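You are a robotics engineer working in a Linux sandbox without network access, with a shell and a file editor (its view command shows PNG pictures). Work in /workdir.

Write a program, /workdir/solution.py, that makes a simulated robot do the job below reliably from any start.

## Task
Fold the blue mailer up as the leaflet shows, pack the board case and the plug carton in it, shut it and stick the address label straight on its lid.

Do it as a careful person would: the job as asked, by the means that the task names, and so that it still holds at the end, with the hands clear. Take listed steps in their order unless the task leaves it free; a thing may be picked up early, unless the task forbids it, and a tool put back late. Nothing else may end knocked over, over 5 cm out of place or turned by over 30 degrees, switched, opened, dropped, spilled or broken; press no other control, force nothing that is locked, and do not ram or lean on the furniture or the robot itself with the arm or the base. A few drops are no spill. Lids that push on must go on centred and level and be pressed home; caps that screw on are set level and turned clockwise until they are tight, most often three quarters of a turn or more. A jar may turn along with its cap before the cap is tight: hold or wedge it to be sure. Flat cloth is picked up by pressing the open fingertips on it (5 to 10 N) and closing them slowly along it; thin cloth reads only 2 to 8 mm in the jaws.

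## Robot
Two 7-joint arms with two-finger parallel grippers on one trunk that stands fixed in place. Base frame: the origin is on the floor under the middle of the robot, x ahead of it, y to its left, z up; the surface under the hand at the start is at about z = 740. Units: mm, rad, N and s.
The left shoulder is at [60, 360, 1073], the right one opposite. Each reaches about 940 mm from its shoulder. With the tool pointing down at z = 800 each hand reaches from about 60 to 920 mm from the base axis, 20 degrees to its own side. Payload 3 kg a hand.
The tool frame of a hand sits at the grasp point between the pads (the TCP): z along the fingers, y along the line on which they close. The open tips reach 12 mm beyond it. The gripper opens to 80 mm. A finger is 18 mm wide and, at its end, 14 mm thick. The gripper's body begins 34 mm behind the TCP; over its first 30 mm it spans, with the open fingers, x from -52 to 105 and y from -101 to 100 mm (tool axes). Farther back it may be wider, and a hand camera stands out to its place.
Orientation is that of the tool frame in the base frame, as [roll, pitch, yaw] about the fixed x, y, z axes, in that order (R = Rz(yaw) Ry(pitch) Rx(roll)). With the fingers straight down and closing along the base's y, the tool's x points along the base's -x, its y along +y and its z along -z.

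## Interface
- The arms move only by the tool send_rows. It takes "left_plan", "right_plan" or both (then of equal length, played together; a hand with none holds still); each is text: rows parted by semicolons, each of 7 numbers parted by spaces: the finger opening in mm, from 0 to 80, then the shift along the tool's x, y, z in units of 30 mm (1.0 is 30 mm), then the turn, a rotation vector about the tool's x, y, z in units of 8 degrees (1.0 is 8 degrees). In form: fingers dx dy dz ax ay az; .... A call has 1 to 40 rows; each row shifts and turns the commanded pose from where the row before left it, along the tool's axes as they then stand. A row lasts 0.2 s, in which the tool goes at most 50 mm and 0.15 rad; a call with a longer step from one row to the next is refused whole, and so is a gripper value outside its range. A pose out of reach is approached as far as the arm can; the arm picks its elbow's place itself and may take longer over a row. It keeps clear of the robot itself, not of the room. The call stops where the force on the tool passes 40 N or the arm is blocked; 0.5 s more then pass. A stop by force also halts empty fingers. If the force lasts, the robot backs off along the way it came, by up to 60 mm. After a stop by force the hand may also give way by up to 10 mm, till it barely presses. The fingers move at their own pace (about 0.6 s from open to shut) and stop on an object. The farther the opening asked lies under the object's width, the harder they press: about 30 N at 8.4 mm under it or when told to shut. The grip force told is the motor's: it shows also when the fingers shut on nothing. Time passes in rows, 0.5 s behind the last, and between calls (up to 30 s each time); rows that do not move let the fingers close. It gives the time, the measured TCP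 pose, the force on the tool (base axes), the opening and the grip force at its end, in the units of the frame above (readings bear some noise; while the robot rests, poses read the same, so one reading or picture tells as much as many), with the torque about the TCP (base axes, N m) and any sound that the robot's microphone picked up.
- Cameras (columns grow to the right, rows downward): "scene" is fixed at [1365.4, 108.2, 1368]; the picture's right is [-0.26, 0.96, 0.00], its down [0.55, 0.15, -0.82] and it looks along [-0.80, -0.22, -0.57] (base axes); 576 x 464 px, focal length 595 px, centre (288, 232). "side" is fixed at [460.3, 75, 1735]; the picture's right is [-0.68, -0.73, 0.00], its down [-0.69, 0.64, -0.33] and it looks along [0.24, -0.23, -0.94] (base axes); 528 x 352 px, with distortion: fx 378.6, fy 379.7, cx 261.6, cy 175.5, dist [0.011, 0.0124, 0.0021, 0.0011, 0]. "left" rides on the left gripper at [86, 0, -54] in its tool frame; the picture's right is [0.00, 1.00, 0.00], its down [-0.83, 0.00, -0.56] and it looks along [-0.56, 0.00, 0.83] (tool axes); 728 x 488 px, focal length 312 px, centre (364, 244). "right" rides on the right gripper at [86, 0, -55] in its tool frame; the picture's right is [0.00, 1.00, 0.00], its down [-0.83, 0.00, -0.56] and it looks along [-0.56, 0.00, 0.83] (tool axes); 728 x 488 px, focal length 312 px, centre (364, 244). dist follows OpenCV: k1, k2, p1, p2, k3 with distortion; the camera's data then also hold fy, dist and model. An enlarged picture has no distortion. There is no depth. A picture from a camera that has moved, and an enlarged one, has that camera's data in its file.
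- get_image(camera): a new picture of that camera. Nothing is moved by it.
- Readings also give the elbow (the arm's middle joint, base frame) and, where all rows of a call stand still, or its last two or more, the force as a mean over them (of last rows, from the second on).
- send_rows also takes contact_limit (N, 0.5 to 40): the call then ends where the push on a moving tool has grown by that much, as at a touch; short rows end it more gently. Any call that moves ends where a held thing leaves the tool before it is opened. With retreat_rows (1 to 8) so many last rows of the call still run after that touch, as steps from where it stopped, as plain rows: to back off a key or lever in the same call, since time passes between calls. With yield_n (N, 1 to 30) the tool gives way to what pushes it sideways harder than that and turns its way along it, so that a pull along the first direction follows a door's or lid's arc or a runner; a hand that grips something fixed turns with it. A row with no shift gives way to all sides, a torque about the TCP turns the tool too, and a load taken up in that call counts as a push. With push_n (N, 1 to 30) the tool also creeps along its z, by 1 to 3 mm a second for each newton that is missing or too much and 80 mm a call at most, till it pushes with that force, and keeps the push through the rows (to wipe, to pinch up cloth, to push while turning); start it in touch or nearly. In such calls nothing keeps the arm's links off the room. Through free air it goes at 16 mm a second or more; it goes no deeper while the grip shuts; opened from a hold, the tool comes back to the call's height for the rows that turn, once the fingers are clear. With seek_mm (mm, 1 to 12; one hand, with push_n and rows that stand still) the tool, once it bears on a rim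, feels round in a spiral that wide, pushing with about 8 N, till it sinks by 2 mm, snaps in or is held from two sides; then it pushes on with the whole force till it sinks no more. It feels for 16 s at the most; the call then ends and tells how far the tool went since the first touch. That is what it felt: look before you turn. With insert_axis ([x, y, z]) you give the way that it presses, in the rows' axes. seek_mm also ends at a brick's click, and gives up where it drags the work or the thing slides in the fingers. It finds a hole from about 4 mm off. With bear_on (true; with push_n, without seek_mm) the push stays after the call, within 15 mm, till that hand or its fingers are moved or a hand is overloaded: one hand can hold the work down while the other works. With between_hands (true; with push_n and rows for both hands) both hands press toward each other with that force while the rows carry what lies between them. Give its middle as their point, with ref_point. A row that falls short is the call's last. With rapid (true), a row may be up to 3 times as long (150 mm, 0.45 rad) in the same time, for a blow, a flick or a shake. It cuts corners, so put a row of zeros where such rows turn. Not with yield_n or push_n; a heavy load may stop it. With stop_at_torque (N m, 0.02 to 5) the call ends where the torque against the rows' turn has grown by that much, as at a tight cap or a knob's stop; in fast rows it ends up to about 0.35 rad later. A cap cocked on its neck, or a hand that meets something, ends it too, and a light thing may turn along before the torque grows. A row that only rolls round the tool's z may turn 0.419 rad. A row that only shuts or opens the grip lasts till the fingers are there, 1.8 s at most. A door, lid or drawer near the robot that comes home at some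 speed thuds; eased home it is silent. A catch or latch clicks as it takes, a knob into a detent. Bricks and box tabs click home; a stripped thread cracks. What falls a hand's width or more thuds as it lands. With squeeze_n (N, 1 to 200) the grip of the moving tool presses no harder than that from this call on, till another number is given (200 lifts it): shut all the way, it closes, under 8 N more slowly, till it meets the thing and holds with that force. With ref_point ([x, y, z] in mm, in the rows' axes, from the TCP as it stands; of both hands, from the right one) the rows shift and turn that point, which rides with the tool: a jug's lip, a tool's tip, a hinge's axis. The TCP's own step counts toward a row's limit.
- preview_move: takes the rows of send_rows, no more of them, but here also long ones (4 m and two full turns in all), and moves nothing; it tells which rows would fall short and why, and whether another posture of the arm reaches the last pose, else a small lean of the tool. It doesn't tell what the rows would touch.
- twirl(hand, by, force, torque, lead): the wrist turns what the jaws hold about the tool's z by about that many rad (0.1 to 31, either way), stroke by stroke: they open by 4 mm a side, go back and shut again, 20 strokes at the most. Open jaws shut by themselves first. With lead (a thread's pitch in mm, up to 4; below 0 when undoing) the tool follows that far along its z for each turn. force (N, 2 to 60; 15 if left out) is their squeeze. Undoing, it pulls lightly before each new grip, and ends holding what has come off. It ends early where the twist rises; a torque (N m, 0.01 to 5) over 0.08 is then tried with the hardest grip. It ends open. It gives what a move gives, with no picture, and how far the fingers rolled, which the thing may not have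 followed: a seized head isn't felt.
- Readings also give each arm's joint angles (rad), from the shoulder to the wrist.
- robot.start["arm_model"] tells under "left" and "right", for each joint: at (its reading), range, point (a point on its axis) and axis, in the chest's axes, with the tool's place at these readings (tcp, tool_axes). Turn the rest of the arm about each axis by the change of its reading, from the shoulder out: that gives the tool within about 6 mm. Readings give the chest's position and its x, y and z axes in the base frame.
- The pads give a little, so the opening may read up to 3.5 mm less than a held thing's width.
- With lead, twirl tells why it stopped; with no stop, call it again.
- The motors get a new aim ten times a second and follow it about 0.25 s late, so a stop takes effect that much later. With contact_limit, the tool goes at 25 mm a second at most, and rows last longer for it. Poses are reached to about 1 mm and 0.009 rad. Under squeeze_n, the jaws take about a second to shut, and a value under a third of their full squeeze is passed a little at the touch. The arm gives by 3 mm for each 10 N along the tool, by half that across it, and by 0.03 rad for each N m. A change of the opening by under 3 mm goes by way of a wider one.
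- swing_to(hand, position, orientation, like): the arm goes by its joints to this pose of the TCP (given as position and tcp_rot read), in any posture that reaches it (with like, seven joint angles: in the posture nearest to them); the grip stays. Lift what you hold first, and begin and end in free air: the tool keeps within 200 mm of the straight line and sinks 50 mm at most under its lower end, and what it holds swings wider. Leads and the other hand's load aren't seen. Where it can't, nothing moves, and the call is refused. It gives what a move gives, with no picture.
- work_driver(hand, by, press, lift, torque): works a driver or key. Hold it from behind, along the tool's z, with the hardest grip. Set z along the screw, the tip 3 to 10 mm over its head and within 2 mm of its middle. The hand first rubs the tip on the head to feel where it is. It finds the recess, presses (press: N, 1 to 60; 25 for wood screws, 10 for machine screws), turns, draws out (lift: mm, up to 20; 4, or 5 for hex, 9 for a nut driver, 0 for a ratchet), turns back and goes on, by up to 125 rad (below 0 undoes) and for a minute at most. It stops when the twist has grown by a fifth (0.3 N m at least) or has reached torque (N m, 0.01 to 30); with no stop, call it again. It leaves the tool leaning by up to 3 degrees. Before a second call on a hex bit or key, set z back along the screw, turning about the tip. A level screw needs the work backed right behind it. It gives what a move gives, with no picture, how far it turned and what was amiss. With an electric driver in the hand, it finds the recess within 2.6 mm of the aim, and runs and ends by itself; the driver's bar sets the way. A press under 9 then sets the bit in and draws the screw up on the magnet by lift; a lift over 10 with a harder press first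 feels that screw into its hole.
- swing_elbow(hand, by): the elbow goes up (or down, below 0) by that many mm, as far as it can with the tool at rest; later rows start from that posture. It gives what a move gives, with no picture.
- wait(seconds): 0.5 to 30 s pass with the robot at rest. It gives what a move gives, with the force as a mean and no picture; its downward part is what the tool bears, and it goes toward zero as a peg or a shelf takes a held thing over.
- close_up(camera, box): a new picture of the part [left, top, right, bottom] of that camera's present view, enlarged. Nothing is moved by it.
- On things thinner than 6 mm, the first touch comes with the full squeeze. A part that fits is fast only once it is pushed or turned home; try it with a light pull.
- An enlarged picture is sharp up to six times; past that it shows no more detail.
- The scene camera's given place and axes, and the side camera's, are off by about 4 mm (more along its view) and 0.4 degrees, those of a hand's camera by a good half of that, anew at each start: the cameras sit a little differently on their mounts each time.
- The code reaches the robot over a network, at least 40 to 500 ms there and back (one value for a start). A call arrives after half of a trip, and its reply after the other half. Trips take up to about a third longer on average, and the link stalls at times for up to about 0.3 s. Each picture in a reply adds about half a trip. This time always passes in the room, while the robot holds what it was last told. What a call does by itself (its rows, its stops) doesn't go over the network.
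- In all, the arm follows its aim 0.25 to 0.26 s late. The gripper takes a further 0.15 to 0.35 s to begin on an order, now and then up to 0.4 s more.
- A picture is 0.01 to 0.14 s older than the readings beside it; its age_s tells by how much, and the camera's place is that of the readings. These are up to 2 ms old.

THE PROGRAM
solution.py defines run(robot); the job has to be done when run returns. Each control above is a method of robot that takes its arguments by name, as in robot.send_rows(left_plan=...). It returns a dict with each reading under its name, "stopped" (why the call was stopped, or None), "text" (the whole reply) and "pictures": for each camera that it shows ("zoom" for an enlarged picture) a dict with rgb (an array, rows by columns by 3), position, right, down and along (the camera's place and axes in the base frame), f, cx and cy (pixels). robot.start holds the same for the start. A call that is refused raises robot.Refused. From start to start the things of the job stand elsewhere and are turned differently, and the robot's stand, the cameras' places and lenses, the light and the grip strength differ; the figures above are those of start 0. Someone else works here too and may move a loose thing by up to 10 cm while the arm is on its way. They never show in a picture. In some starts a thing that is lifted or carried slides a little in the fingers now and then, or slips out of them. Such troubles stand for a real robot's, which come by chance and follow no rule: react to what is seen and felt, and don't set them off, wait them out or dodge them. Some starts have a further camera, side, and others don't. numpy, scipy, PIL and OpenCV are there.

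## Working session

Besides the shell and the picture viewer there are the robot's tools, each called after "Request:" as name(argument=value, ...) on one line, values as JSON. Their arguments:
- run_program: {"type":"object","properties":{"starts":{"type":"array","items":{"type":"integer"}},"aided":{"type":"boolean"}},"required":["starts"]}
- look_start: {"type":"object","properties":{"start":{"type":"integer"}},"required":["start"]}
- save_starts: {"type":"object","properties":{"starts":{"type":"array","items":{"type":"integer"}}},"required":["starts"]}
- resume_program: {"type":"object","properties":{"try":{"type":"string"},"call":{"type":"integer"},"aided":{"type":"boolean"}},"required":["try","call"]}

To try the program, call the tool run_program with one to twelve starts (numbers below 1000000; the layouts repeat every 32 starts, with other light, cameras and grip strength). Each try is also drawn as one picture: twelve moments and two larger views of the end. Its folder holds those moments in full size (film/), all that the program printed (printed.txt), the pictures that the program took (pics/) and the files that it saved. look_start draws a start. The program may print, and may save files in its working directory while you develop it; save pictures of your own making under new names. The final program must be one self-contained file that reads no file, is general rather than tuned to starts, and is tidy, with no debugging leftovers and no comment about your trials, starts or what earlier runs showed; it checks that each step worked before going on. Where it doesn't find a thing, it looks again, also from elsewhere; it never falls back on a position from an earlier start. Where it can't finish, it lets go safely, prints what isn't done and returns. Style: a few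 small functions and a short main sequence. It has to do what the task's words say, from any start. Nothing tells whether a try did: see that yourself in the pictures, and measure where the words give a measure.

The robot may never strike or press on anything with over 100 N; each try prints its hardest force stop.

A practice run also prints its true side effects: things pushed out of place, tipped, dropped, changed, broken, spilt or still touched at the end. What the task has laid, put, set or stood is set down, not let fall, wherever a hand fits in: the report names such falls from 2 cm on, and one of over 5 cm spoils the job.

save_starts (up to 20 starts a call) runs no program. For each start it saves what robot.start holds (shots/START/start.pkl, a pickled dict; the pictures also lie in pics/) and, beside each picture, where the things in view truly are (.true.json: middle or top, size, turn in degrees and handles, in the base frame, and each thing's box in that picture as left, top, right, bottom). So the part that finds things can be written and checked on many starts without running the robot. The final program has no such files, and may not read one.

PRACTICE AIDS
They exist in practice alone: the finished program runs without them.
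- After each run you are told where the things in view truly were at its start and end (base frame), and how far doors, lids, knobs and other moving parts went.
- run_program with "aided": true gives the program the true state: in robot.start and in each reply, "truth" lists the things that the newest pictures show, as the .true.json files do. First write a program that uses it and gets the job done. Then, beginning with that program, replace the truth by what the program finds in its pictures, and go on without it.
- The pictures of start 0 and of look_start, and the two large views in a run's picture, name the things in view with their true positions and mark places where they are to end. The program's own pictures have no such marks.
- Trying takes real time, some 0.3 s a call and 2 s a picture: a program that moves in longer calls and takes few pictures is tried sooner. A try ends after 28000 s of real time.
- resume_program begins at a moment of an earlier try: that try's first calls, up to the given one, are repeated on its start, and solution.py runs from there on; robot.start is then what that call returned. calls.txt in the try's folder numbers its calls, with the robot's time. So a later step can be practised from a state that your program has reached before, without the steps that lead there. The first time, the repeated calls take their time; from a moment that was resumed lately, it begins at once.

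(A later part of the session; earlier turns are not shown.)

```bash
cd /workdir && ls && wc -l dev/core.py dev/eyes.py dev/job.py dev/steps.py && ./lg 117 'STEP|PRINT|SEE|END' 260 068 | tail -40
```

```text
__pycache__
dev
dev_060
dev_061
dev_062
dev_063
dev_063pre
dev_064
dev_067
dev_068
lc
lg
mk
pics
runs
shots
sm
solution.py
start0
  222 dev/core.py
  293 dev/eyes.py
  380 dev/job.py
  388 dev/steps.py
 1283 total
SEE mailer True cpu0 (523,2,-269) err(3,-2,0.7) q[0.68] front=96 back=91 lid=1 flap=2 frontE+=90 backE+=90 side+=88 frontE-=90 backE-=90 side-=92 || B=91 F=90 Il=89 Ir=90 Ol=90 Or=90 Tl=90 Tr=89 ebl=90 ebr=90 efl=90 efr=90 wr=-1
SEE plug carton cpu0 (524,39,1) err(1,-0,-0.2) [0.54, 0.0, 0.88]
SEE mailer True cpu0 (523,1,-269) err(3,-3,0.9) q[0.68] front=91 back=91 lid=0 flap=3 frontE+=90 backE+=90 side+=88 frontE-=90 backE-=90 side-=92 || B=91 F=90 Il=89 Ir=90 Ol=90 Or=90 Tl=90 Tr=89 ebl=90 ebr=90 efl=90 efr=90 wr=-1
STEP 10 turn_wings_in() call 342 t781 
SEE mailer True cpu1 (615,6,-271) err(1,-1,-1.3) q[0.45, 0.45] front=92 back=93 lid=-1 flap=0 frontE+=90 backE+=90 side+=88 frontE-=90 backE-=90 side-=92 || B=91 F=91 Il=89 Ir=90 Ol=90 Or=90 Tl=90 Tr=89 ebl=90 ebr=90 efl=90 efr=90 wr=-1
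SEE mailer True cpu0 (614,6,-269) err(0,-2,0.9) q[0.69] front=89 back=91 lid=-1 flap=-0 frontE+=90 backE+=90 wing+=88 side+=88 frontE-=90 backE-=90 side-=92 || B=91 F=90 Il=89 Ir=90 L=-1 Ol=90 Or=90 Tl=90 Tr=89 ebl=90 ebr=90 efl=90 efr=90 wl=95 wr=-1
SEE mailer False cpu1 (614,6,-269) err(0,-3,-0.1) q[0.27, 0.27] front=89 back=91 lid=-1 flap=-0 frontE+=90 backE+=90 wing+=88 side+=88 frontE-=90 backE-=90 side-=92 || B=91 F=90 Il=89 Ir=90 L=-1 Ol=90 Or=90 Tl=90 Tr=89 ebl=90 ebr=90 efl=90 efr=90 wl=95 wr=-1
SEE mailer False cpu1 (614,6,-269) err(0,-3,-0.1) q[0.33, 0.33] front=89 back=91 lid=-1 flap=-0 frontE+=90 backE+=90 wing+=88 side+=88 frontE-=90 backE-=90 side-=92 || B=91 F=90 Il=89 Ir=90 L=-1 Ol=90 Or=90 Tl=90 Tr=89 ebl=90 ebr=90 efl=90 efr=90 wl=95 wr=-1
SEE mailer False cpu1 (614,6,-269) err(0,-3,-0.1) q[0.35, 0.35] front=89 back=91 lid=-1 flap=-0 frontE+=90 backE+=90 wing+=88 side+=88 frontE-=90 backE-=90 side-=92 || B=91 F=90 Il=89 Ir=90 L=-1 Ol=90 Or=90 Tl=90 Tr=89 ebl=90 ebr=90 efl=90 efr=90 wl=95 wr=-1
PRINT Trouble in turning the wings in: the mailer is not to be seen
SEE mailer False cpu1 (614,6,-269) err(0,-3,-0.1) q[0.34, 0.34] front=89 back=91 lid=-1 flap=-0 frontE+=90 backE+=90 wing+=88 side+=88 frontE-=90 backE-=90 side-=92 || B=91 F=90 Il=89 Ir=90 L=-1 Ol=90 Or=90 Tl=90 Tr=89 ebl=90 ebr=90 efl=90 efr=90 wl=95 wr=-1
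SEE mailer True cpu0 (614,8,-269) err(0,-1,0.5) q[0.75] front=89 back=91 lid=0 flap=-0 frontE+=90 backE+=90 wing+=88 side+=90 frontE-=90 backE-=90 side-=90 || B=91 F=90 Il=89 Ir=90 L=-1 Ol=90 Or=90 Tl=90 Tr=89 ebl=90 ebr=90 efl=90 efr=90 wl=95 wr=-1
STEP 10 turn_wings_in() call 400 t901 
SEE mailer False cpu1 (614,8,-269) err(0,-15,0.5) q[0.26, 0.26] front=89 back=91 lid=0 flap=-0 frontE+=90 backE+=90 wing+=88 side+=90 frontE-=90 backE-=90 side-=90 || B=91 F=90 Il=89 Ir=90 L=-1 Ol=90 Or=90 Tl=90 Tr=89 ebl=90 ebr=90 efl=90 efr=90 wl=75 wr=-1
SEE mailer False cpu1 (614,8,-269) err(0,-15,0.5) q[0.3, 0.3] front=89 back=91 lid=0 flap=-0 frontE+=90 backE+=90 wing+=88 side+=90 frontE-=90 backE-=90 side-=90 || B=91 F=90 Il=89 Ir=90 L=-1 Ol=90 Or=90 Tl=90 Tr=89 ebl=90 ebr=90 efl=90 efr=90 wl=75 wr=-1
SEE mailer False cpu1 (614,8,-269) err(0,-15,0.5) q[0.33, 0.33] front=89 back=91 lid=0 flap=-0 frontE+=90 backE+=90 wing+=88 side+=90 frontE-=90 backE-=90 side-=90 || B=91 F=90 Il=89 Ir=90 L=-1 Ol=90 Or=90 Tl=90 Tr=89 ebl=90 ebr=90 efl=90 efr=90 wl=75 wr=-1
PRINT Trouble in turning the wings in: the mailer is not to be seen
SEE mailer False cpu1 (614,8,-269) err(0,-15,0.5) q[0.37, 0.37] front=89 back=91 lid=0 flap=-0 frontE+=90 backE+=90 wing+=88 side+=90 frontE-=90 backE-=90 side-=90 || B=91 F=90 Il=89 Ir=90 L=-1 Ol=90 Or=90 Tl=90 Tr=89 ebl=90 ebr=90 efl=90 efr=90 wl=75 wr=-1
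SEE mailer True cpu0 (614,22,-268) err(-0,-1,0.7) q[0.72] front=90 back=91 lid=1 flap=-1 frontE+=90 backE+=90 wing+=88 side+=91 frontE-=90 backE-=90 side-=90 || B=91 F=90 Il=89 Ir=90 L=-1 Ol=90 Or=90 Tl=90 Tr=89 ebl=90 ebr=90 efl=90 efr=90 wl=75 wr=-1
STEP 10 turn_wings_in() call 432 t958 
SEE mailer False cpu1 (612,6,-270) err(-2,-7,0.0) q[0.3, 0.3] front=90 back=91 lid=1 flap=-1 frontE+=90 backE+=90 wing+=88 side+=91 frontE-=90 backE-=90 side-=90 || B=91 F=90 Il=89 Ir=90 L=-1 Ol=90 Or=90 Tl=90 Tr=89 ebl=90 ebr=90 efl=90 efr=90 wl=75 wr=-1
SEE mailer False cpu1 (612,6,-270) err(-2,-7,0.0) q[0.36, 0.36] front=90 back=91 lid=1 flap=-1 frontE+=90 backE+=90 wing+=88 side+=91 frontE-=90 backE-=90 side-=90 || B=91 F=90 Il=89 Ir=90 L=-1 Ol=90 Or=90 Tl=90 Tr=89 ebl=90 ebr=90 efl=90 efr=90 wl=75 wr=-1
SEE mailer False cpu1 (612,6,-270) err(-3,-7,0.0) q[0.38, 0.38] front=90 back=91 lid=1 flap=-1 frontE+=90 backE+=90 wing+=88 side+=91 frontE-=90 backE-=90 side-=90 || B=91 F=90 Il=89 Ir=90 L=-1 Ol=90 Or=90 Tl=90 Tr=89 ebl=90 ebr=90 efl=90 efr=90 wl=75 wr=-1
PRINT Trouble in turning the wings in: the mailer is not to be seen
SEE mailer False cpu1 (612,6,-270) err(-2,-7,0.0) q[0.38, 0.38] front=90 back=91 lid=1 flap=-1 frontE+=90 backE+=90 wing+=88 side+=91 frontE-=90 backE-=90 side-=90 || B=91 F=90 Il=89 Ir=90 L=-1 Ol=90 Or=90 Tl=90 Tr=89 ebl=90 ebr=90 efl=90 efr=90 wl=75 wr=-1
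SEE mailer True cpu0 (614,12,-270) err(0,-1,0.3) q[0.73] front=90 back=91 lid=0 flap=0 frontE+=90 backE+=90 wing+=88 side+=91 frontE-=90 backE-=90 side-=90 || B=91 F=90 Il=89 Ir=90 L=-1 Ol=90 Or=90 Tl=90 Tr=89 ebl=90 ebr=90 efl=90 efr=90 wl=75 wr=-1
STEP 10 turn_wings_in() call 465 t1019 
SEE mailer False cpu1 (614,12,-270) err(-1,-3,0.3) q[0.31, 0.31] front=90 back=91 lid=0 flap=0 frontE+=90 backE+=90 wing+=88 side+=91 frontE-=90 backE-=90 side-=90 || B=91 F=91 Il=89 Ir=90 L=-1 Ol=90 Or=90 Tl=90 Tr=89 ebl=90 ebr=90 efl=90 efr=90 wl=75 wr=-1
SEE mailer False cpu1 (614,12,-270) err(-1,-3,0.3) q[0.37, 0.37] front=90 back=91 lid=0 flap=0 frontE+=90 backE+=90 wing+=88 side+=91 frontE-=90 backE-=90 side-=90 || B=91 F=91 Il=89 Ir=90 L=-1 Ol=90 Or=90 Tl=90 Tr=89 ebl=90 ebr=90 efl=90 efr=90 wl=75 wr=-1
SEE mailer False cpu1 (614,12,-270) err(-1,-3,0.3) q[0.35, 0.35] front=90 back=91 lid=0 flap=0 frontE+=90 backE+=90 wing+=88 side+=91 frontE-=90 backE-=90 side-=90 || B=91 F=91 Il=89 Ir=90 L=-1 Ol=90 Or=90 Tl=90 Tr=89 ebl=90 ebr=90 efl=90 efr=90 wl=75 wr=-1
PRINT Trouble in turning the wings in: the mailer is not to be seen
SEE mailer False cpu1 (614,12,-270) err(-1,-3,0.3) q[0.37, 0.37] front=90 back=91 lid=0 flap=0 frontE+=90 backE+=90 wing+=88 side+=91 frontE-=90 backE-=90 side-=90 || B=91 F=91 Il=89 Ir=90 L=-1 Ol=90 Or=90 Tl=90 Tr=89 ebl=90 ebr=90 efl=90 efr=90 wl=75 wr=-1
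SEE mailer True cpu0 (615,14,-269) err(0,-1,0.6) q[0.72] front=90 back=91 lid=0 flap=-0 frontE+=90 backE+=90 wing+=88 side+=90 frontE-=90 backE-=90 side-=90 || B=91 F=91 Il=89 Ir=90 L=-1 Ol=90 Or=90 Tl=90 Tr=89 ebl=90 ebr=90 efl=90 efr=90 wl=75 wr=-1
STEP 10 turn_wings_in() call 497 t1077 
SEE mailer False cpu1 (615,14,-269) err(0,-10,-0.4) q[0.28, 0.28] front=90 back=91 lid=0 flap=-0 frontE+=90 backE+=90 wing+=88 side+=90 frontE-=90 backE-=90 side-=90 || B=91 F=91 Il=89 Ir=90 L=-1 Ol=90 Or=90 Tl=90 Tr=89 ebl=90 ebr=90 efl=90 efr=90 wl=75 wr=-1
SEE mailer False cpu1 (615,14,-269) err(0,-10,-0.4) q[0.22, 0.22] front=90 back=91 lid=0 flap=-0 frontE+=90 backE+=90 wing+=88 side+=90 frontE-=90 backE-=90 side-=90 || B=91 F=91 Il=89 Ir=90 L=-1 Ol=90 Or=90 Tl=90 Tr=89 ebl=90 ebr=90 efl=90 efr=90 wl=75 wr=-1
SEE mailer False cpu1 (615,14,-269) err(0,-10,-0.4) q[0.35, 0.35] front=90 back=91 lid=0 flap=-0 frontE+=90 backE+=90 wing+=88 side+=90 frontE-=90 backE-=90 side-=90 || B=91 F=91 Il=89 Ir=90 L=-1 Ol=90 Or=90 Tl=90 Tr=89 ebl=90 ebr=90 efl=90 efr=90 wl=75 wr=-1
PRINT Trouble in turning the wings in: the mailer is not to be seen
PRINT Not done: turning the wings in, shutting the lid, sticking the label on
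END B=91 F=91 Il=89 Ir=90 L=-1 Ol=90 Or=90 Tl=90 Tr=89 ebl=90 ebr=90 efl=90 efr=90 wl=75 wr=-1
```

```bash
cd /workdir && cat dev/steps.py
```

```text
# ---------------------------------------------------------------- the steps: look, act, look again

FLOOR = Frame((0, 0, TABLE), 0)
LABEL = 'address label'
DEPTH = 457         # free depth of the table, from its edge to the leaflet
LABEL_X = -19       # where the leaflet shows the label on the lid
# Places of the box in the table's frame. The second of each pair is for a robot that stands at the table's corner,
# where the right arm barely reaches the box and leaves most of the work to the left one.
PLACES = {('end', 1): ((235, -112, -90), (215, -115, 10)),
          ('end', -1): ((190, -112, -90), (165, -135, -118)),
          'halfway': ((175, -115, -270), (230, -190, -30)),
          ('packing', 'left'): ((175, -255, -295), (168, -142, 52)),
          ('packing', 'right'): ((110, -112, -270), None),
          ('wing', 1): ((200, -115, -270), (195, -125, 50)),
          ('wing', -1): ((200, -115, -270), (250, -135, 54)),
          'closing': ((200, -115, -270), (270, -210, 55))}


def carries(arms, hand):
    return arms.aim[hand][2] == 0 and arms.width(hand) > 30


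def look_round(arms, eyes, target):
    """Gives pictures from where the hands are, and then twice more with the free hands on either side of the target."""
    yield eyes.look()
    posts = {h: vec(np.clip(target[0], 560, 660), target[1] + 200 * OUTWARD[h], TABLE + 240) for h in HANDS}
    free = [h for h in HANDS if arms.goal(h)[2] > 95 and not carries(arms, h) and radius(h, posts[h]) < 780]
    for heading in (100, 50) if free else ():
        home = {h: [((*arms.goal(h)[:2], 240), arms.facing(h)), (arms.goal(h),)] for h in free}
        arms.move({h: [home[h][0], (arms.frame.into(posts[h]), arms.frame.tool_into(tool(OUTWARD[h] * heading))), *STILL] for h in free})
        views = eyes.look()
        arms.move(home)
        yield views


def see_mailer(arms, eyes, expected={}):
    """Finds the mailer and works in its frame from now on; gives its crease angles."""
    need(any(eyes.find_mailer(views, expected) for views in look_round(arms, eyes, eyes.box().o)), 'the mailer is not to be seen')
    arms.frame = eyes.box(arms.frame.side)
    return eyes.shape


def see(arms, eyes, name, near, within, ground=WOOD):
    found = next(filter(None, (eyes.find(views, name, near, within, ground) for views in look_round(arms, eyes, near))), None)
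    need(found, f'the {name} is not to be seen')
    return found


def survey(arms, eyes):
    """Finds the blank, sets the cameras right on it, and gives the table's frame."""
    for shift in (0, 60, -60):
        if eyes.find_blank(eyes.look()):
            break
        arms.frame = FLOOR
        arms.move({h: [((520 + shift, 300 * OUTWARD[h], 300), tool(180, -10), 80), *STILL] for h in HANDS})
    else:
        raise Trouble('the blank is not to be seen')
    middle, views = eyes.box().out((0, -50, 0)), []
    arms.frame = Frame(middle, bearing(middle) / 2)
    for x, y, z, turn in ((0, 130, 200, 0), (50, 115, 170, 80)):
        arms.move({h: [((x, OUTWARD[h] * y, z), tool(180 - OUTWARD[h] * turn, 20), 80), *STILL] for h in HANDS})
        views += eyes.look()
    need(eyes.find_blank(views), 'the blank has moved')
    arms.move({'left': [((50, 150, 130),)], 'right': [((-90, -150, 190), tool(-30)), *STILL]})
    label = see(arms, eyes, LABEL, arms.frame.out((-280, -130, FEEDER)), 300)
    eyes.label = Frame(label.o, bearing(middle) + wrap(label.yaw - bearing(middle), 180))
    eyes.table = table_edge(views, eyes.label)
    eyes.corner = int(abs(wrap(eyes.table.yaw)) > 22)


def hands_at_blank(arms, eyes):
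    """The hand on the front wall's side, then the one on the lid's side."""
    side = 1 if cos(eyes.shape['yaw'] - eyes.table.yaw) > 0 else -1
    arms.frame = eyes.box(side)
    return HANDS[::side]


def approach_blank(arms, eyes, holder, worker):
    """Brings the hands over the blank, and pushes it away from the leaflet if its flap could catch under that."""
    for _ in range(3):
        aimed_at, (x, hold) = arms.frame, stance(arms, holder, worker)
        arms.move({worker: [((x, 134, 60), tool(180, 0, 2), 0), *STILL], holder: [hold(-74, 60, 22), *STILL]})
        see_mailer(arms, eyes)
        if arms.frame.near(aimed_at, 8, 3):
            break
    room = eyes.table.into(arms.frame.out([(65, -275, 0), (-65, -275, 0)]))[:, 1].min() + DEPTH
    if room < 9 and not eyes.corner:
        push_blank(arms, holder)
        see_mailer(arms, eyes)


def fold_front(arms, eyes):
    worker, holder = hands_at_blank(arms, eyes)
    approach_blank(arms, eyes, holder, worker)
    raised = eyes.shape['front'] > 22
    if eyes.shape['back'] < 20 and not raised:
        crease_back(arms, holder, worker)
    elif not raised:
        arms.go(holder, hold(-74, 5.5, 22), *STILL, step=4)
    raise_front(arms, holder, worker, 22 if raised else 50)
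    need(see_mailer(arms, eyes, {'front': 86, 'back': 30})['front'] > 70, 'the front wall has sprung back')


def fold_back(arms, eyes):
    holder, worker = hands_at_blank(arms, eyes)
    if eyes.corner:
        arms.frame = arms.frame.mirrored(-arms.frame.side)
    tilt = np.interp(radius(holder, arms.frame.out((-196, 28, 0))), (480, 550), (10, 22))
    raise_back(arms, holder, worker, min(eyes.shape['back'], 80), *((52, -21, 16, 12) if eyes.corner else (-5, 0, 3, tilt)))
    ears = {('back ear', s): -40 for s in (1, -1)}
    need(see_mailer(arms, eyes, {'front': 72, 'back': 92, 'lid': 0, **ears})['back'] > 78, 'the back wall has sprung back')


def place(eyes, name):
    x, y, yaw = PLACES[name][eyes.corner]
    if eyes.corner and name == ('packing', 'left'):      # as far from the items as the feeder allows
        x -= np.interp(eyes.table.into(eyes.label.o)[1], (-325, -300), (65, 0))
    return eyes.table.at(x, y, yaw)


def place_mailer(arms, eyes, hand, *places):
    """Slides the mailer through these places."""
    for target in places:
        slide(arms, hand, target)
    eyes.shape.update(x=arms.frame.o[0], y=arms.frame.o[1], yaw=arms.frame.yaw)


def check_place(arms, eyes, expected={}):
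    wanted = arms.frame
    see_mailer(arms, eyes, expected)
    need(arms.frame.near(wanted, 25, 12), 'the mailer has not followed the hand')


def carry_round(arms, eyes, hand, side, lean, *places):
    arms.frame = eyes.box(side)
    pinch_side(arms, hand, lean)
    place_mailer(arms, eyes, hand, *places)
    let_go(arms, hand)


def turn_end_out(arms, eyes, side):
    """Turns the box so that this end lies before the hand that is to fold it."""
    target, yaw = place(eyes, ('end', side)), wrap(eyes.shape['yaw'] - eyes.table.yaw)
    if abs(wrap(eyes.shape['yaw'] - target.yaw)) < 35:
        return
    if side > 0:
        hand, _ = hands_at_blank(arms, eyes)
        pinch_front(arms, hand, -68, 18, 34)
        past_feeder = [eyes.table.at(155, -115, yaw - 25), eyes.table.at(158, -115, -84)]
        place_mailer(arms, eyes, hand, *(past_feeder if yaw > -65 and not eyes.corner else [target]))
        let_go(arms, hand, tool(180, 32))
    else:
        carry_round(arms, eyes, 'left', 1, 12 if eyes.corner else 16, target)
        arms.go('left', ((50, 85, 115),), ((-170, 70, 130), tool(150, 20)), *STILL)
    check_place(arms, eyes, {'front': 86})


def hold_front(arms, eyes, side):
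    """A hand holds the front wall at the other end; gives it and the hand that is free to work at this end."""
    holder, worker = HANDS[::-1 if eyes.corner else side]
    arms.frame = eyes.box(side)
    if not arms.grips(holder, 3.5):
        if arms.goal(holder)[1] < -HINGE_Y and arms.goal(holder)[2] > 200:      # behind the upright lid
            arms.go(holder, ((-180, -90, 250),), ((-180, 60, 170), tool(180, 20)))
        pinch_front(arms, holder, *((-60, 28, 35) if side > 0 else (-52, 34, 40)))
        arms.bear(holder, 8 * UP)
    return holder, worker


def turn_ears_in(arms, eyes, side):
    turn_end_out(arms, eyes, side)
    holder, worker = hold_front(arms, eyes, side)
    if not arms.frame.near(place(eyes, ('end', side)), 15, 8):
        place_mailer(arms, eyes, holder, place(eyes, ('end', side)))
        check_place(arms, eyes)
    fold_ears(arms, worker)
    ears = {('front ear', side): 90, ('back ear', side): 87}
    shape = see_mailer(arms, eyes, {**ears, 'front': 90, 'back': 86})
    need(min(shape[ear] for ear in ears) > 25, 'an ear has sprung back')
    shape.update(ears)


def roll_side(arms, eyes, side):
    holder, worker = hold_front(arms, eyes, side)
    if eyes.shape['side', side] < 25 or see_mailer(arms, eyes, {('side', side): 70})['side', side] < 70:
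        raise_side(arms, holder, worker)
        straddle(arms, worker)
    else:
        arms.go(worker, ((88, 20, 110), tool(90, forward(arms, worker)), 70), ((84, 6, 40),), ((84, 6, 34), None, 34), *STILL, step=15)
    lock_side(arms, worker)
    eyes.shape.update({(name, side): 90 for name in ('front ear', 'back ear', 'rim', 'lining')})
    need(see_mailer(arms, eyes, {('side', side): 90})['side', side] > 80 and arms.clicks > 1, 'the tabs have not clicked home')
    let_go(arms, holder)
    if eyes.corner:
        arms.frame = eyes.table
        arms.go(holder, (arms.goal(holder) + 50 * UP,), ((-140, -420, 170), tool(180)), *STILL)
    else:
        arms.go(holder, ((-170, 70, 150), tool(150, 20)), *STILL)
    see_mailer(arms, eyes)


def turn_round(arms, eyes):
    """Turns the open front to the robot and draws the box near, away from the items."""
    if eyes.corner:
        carry_round(arms, eyes, 'left', -1, 12, place(eyes, 'halfway'))
        arms.frame = eyes.box()
        arms.go('left', ((60, 160, 120), tool(90, 4), 80), *STILL)
    else:
        arms.frame = eyes.box()
        arms.go('left', ((-260, 0, 200), tool(180)))
        carry_round(arms, eyes, 'right', 1, 16, place(eyes, 'closing'), place(eyes, ('packing', 'right')))
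        arms.go('right', ((60, 20, 100), tool(90, 4)), ((-250, 10, CARRY), None, 80))
        arms.go('left', ((220, 20, 135), tool(30, 10), 80), *STILL)
    check_place(arms, eyes)


def stand_by(arms, eyes):
    arms.frame = eyes.table
    if eyes.corner:
        return arms.go('left', ((400, -30, 130), tool(140), 80), *STILL)
    arms.go('left', ((285, 140, 115), tool(180), 80), *STILL)
    arms.go('right', ((330, -420, 155), tool(180, 0, -15), 80), *STILL)


def grip_front(arms, eyes, hand):
    """The hand goes round its own end of the box and pinches the front wall."""
    arms.frame = eyes.box(-OUTWARD[hand])
    arms.go(hand, ((-250, 10, 100), tool(110)), ((-170, 65, 100), tool(135)), ((-40, 75, 105), tool(170, 6)))
    pinch_front(arms, hand, -25, 6, 38)


def leave_front(arms, hand):
    let_go(arms, hand)
    arms.go(hand, ((-60, 70, 135),), ((-215, 30, 150), None, 80), *STILL)


def bring_to(arms, eyes, hand, target):
    """Slides the box to a place, unless it is there already. The way leads round the label's feeder."""
    if not eyes.box().near(target, 25, 10):
        grip_front(arms, eyes, hand)
        place_mailer(arms, eyes, hand, *[place(eyes, 'halfway')] * (not eyes.corner), target)
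        leave_front(arms, hand)
        check_place(arms, eyes)


def fetch(arms, eyes, name):
    """Brings a hand over the item. One that lies too far off, or behind the upright lid, is first dragged aside."""
    stand_by(arms, eyes)
    item = see(arms, eyes, name, eyes.table.out((380, -220, 0)), 330)
    across = eyes.table.into(item.o)[1]
    hand, tilt = ('left', 0) if across > -125 or eyes.corner else ('right', np.interp(across, (-335, -245), (-10, 18)))
    see_mailer(arms, eyes)
    bring_to(arms, eyes, hand, place(eyes, ('packing', hand)))
    if eyes.corner:
        stand_by(arms, eyes)

    def handy(p, margin=0):
        x, y, _ = eyes.box().into(p)
        return min(785 - radius(hand, p), 999 if eyes.corner else x - 235 if hand == 'left' else -x - y / 2 - 315) > margin
    arms.frame = FLOOR
    for _ in range(6):
        line = np.linspace(item.o, eyes.table.out((290, -45, 0) if hand == 'left' else (335, -350, 0)), 60)
        over = above(hand, item, 105) if handy(item.o) else (reaching(hand, line[12], 110, tilt)[0], reaching(hand, item.o, 0, tilt)[1], 80)
        arms.go(hand, over, *STILL)
        aimed_at, item = item, see(arms, eyes, name, item.o, 150)
        if item.near(aimed_at, 15, 20):
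            if handy(aimed_at.o):
                return hand, item
            end = next((p for p in line if handy(p, 15)), line[-1])
            draw_nearer(arms, hand, item.o, end, tilt)
            item = see(arms, eyes, name, end, 150)
    raise Trouble(f'the {name} does not come within reach')


def pack(arms, eyes, name, x, width):
    hand, item = fetch(arms, eyes, name)
    take(arms, hand, item)
    arms.frame, beside = eyes.box(), (OUTWARD[hand] * 255, 10, CARRY)
    arms.go(hand, ((beside[0], min(arms.goal(hand)[1], 0) * .7, CARRY), tool(90, 4)), (beside,), *STILL, step=30)
    need(arms.grips(hand, width), f'the {name} has slipped out of the fingers')
    see_mailer(arms, eyes)
    put_in(arms, hand, x, width)
    inside = arms.frame.into(see(arms, eyes, name, arms.frame.out((x / 2, 0, CARD)), 70, BLUE).o)
    arms.go(hand, (beside + 6 * UP,), *STILL)
    need(abs(inside[0]) < 70 and abs(inside[1]) < 35, f'the {name} is not in the box')
    see_mailer(arms, eyes)


def turn_wings_in(arms, eyes):
    nearer = 1 if eyes.table.into(eyes.box().o)[1] > -185 else -1
    for side in (nearer, -nearer):
        worker, holder = HANDS[::side]
        if eyes.shape['wing', side] < 80:
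            grip_front(arms, eyes, holder)
            if not arms.frame.near(place(eyes, ('wing', side)), 10, 5):
                place_mailer(arms, eyes, holder, place(eyes, ('wing', side)))
            arms.bear(holder, 8 * UP)
            see_mailer(arms, eyes)
            fold_wing(arms, worker)
            leave_front(arms, holder)
            need(see_mailer(arms, eyes, {('wing', side): 100})['wing', side] > 80, 'a wing has sprung back')


def shut_lid(arms, eyes):
    if eyes.shape['lid'] < 20:
        bring_to(arms, eyes, 'left', place(eyes, 'closing'))
    side = -1 if eyes.corner else 1
    arms.frame, (holder, worker) = eyes.box(side), HANDS[::side]
    for more in (0, 0, 0, 4, 8, None):
        if eyes.shape['lid'] + eyes.shape['flap'] > 145:
            break
        need(more is not None, 'the flap does not go behind the front wall')
        hold_wall_down(arms, holder)
        if eyes.shape['flap'] < 45:
            swing_lid(arms, worker, eyes.shape['lid'])
            crease_flap(arms, worker)
            see_mailer(arms, eyes, {'lid': 47, 'flap': 64, 'back': 87})
        else:
            tuck_flap(arms, worker, more)
            see_mailer(arms, eyes, {'lid': 58, 'flap': 75, 'back': 87})
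    press_lid(arms, holder, worker)
    eyes.shape.update({('wing', 1): 90, ('wing', -1): 90})
    need(see_mailer(arms, eyes, {'lid': 90, 'flap': 88})['lid'] > 82, 'the lid has not stayed shut')


def stick_label(arms, eyes):
    for _ in range(3):
        arms.frame = eyes.label
        arms.go('right', ((0, 52, 165), tool(180, 0, 50), 80), *STILL)
        seen = see(arms, eyes, LABEL, eyes.label.o + FEEDER * UP, 130)
        eyes.label = Frame(seen.o, eyes.label.yaw + wrap(seen.yaw - eyes.label.yaw, 180))
        if eyes.label.near(arms.frame, 10, 5):
            break
    arms.frame = eyes.label
    peel_label(arms, 'right')
    need(not eyes.find(eyes.look(), LABEL, eyes.label.o + FEEDER * UP, 10), 'the label has stayed on its feeder')
    see_mailer(arms, eyes)
    lay_label(arms, 'right', 'left', LABEL_X)
    rub_label(arms, 'left', LABEL_X)
    need(see_mailer(arms, eyes)['lid'] > 82, 'the lid has opened')
    label = see(arms, eyes, LABEL, arms.frame.out((LABEL_X, 0, LID + 2)), 50, BLUE)
    need(abs(wrap(label.yaw - arms.frame.yaw, 180)) < 8, 'the label is askew')


def back_off(arms):
    """Sets down what a hand still holds, opens the fingers and takes both hands clear."""
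    arms.frame = FLOOR
    for hand in HANDS:
        if carries(arms, hand):
            arms.go(hand, ((*arms.goal(hand)[:2], 4),), step=10, contact_limit=5)
        arms.go(hand, (None, None, arms.width(hand) + 12), *STILL)
        p, rise = arms.goal(hand), -arms.facing(hand)[:, 2]
        arms.go(hand, (p + np.clip(130 - p[2], 0, 80) * rise,), ((None, None, 80)), *STILL, step=15)


STEPS = (('looking over the table', survey),
         ('raising the front wall', fold_front),
         ('raising the back wall', fold_back),
         ('turning the first ears in', turn_ears_in, 1),
         ('rolling the first side wall', roll_side, 1),
         ('turning the other ears in', turn_ears_in, -1),
         ('rolling the other side wall', roll_side, -1),
         ('turning the box round', turn_round),
         ('packing the board case', pack, 'board case', -29, 54),
         ('packing the plug carton', pack, 'plug carton', 37, 40),
         ('turning the wings in', turn_wings_in),
         ('shutting the lid', shut_lid),
         ('sticking the label on', stick_label))


def run(robot):
    arms, eyes = Arms(robot), Eyes(robot)
    for number, (name, step, *details) in enumerate(STEPS):
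        for attempt in range(5):
            try:
                if attempt and number:
                    see_mailer(arms, eyes, {k: eyes.shape[k] for k in ('front', 'back', 'lid', 'flap', ('side', 1), ('side', -1))})
                step(arms, eyes, *details)
                break
            except (Trouble, robot.Refused) as trouble:
                print(f'Trouble in {name}: {trouble}')
                with contextlib.suppress(Trouble, robot.Refused):
                    back_off(arms)
        else:
            return print('Not done: ' + ', '.join(step[0] for step in STEPS[number:]))
    print('The mailer is packed, shut and labelled.')
```

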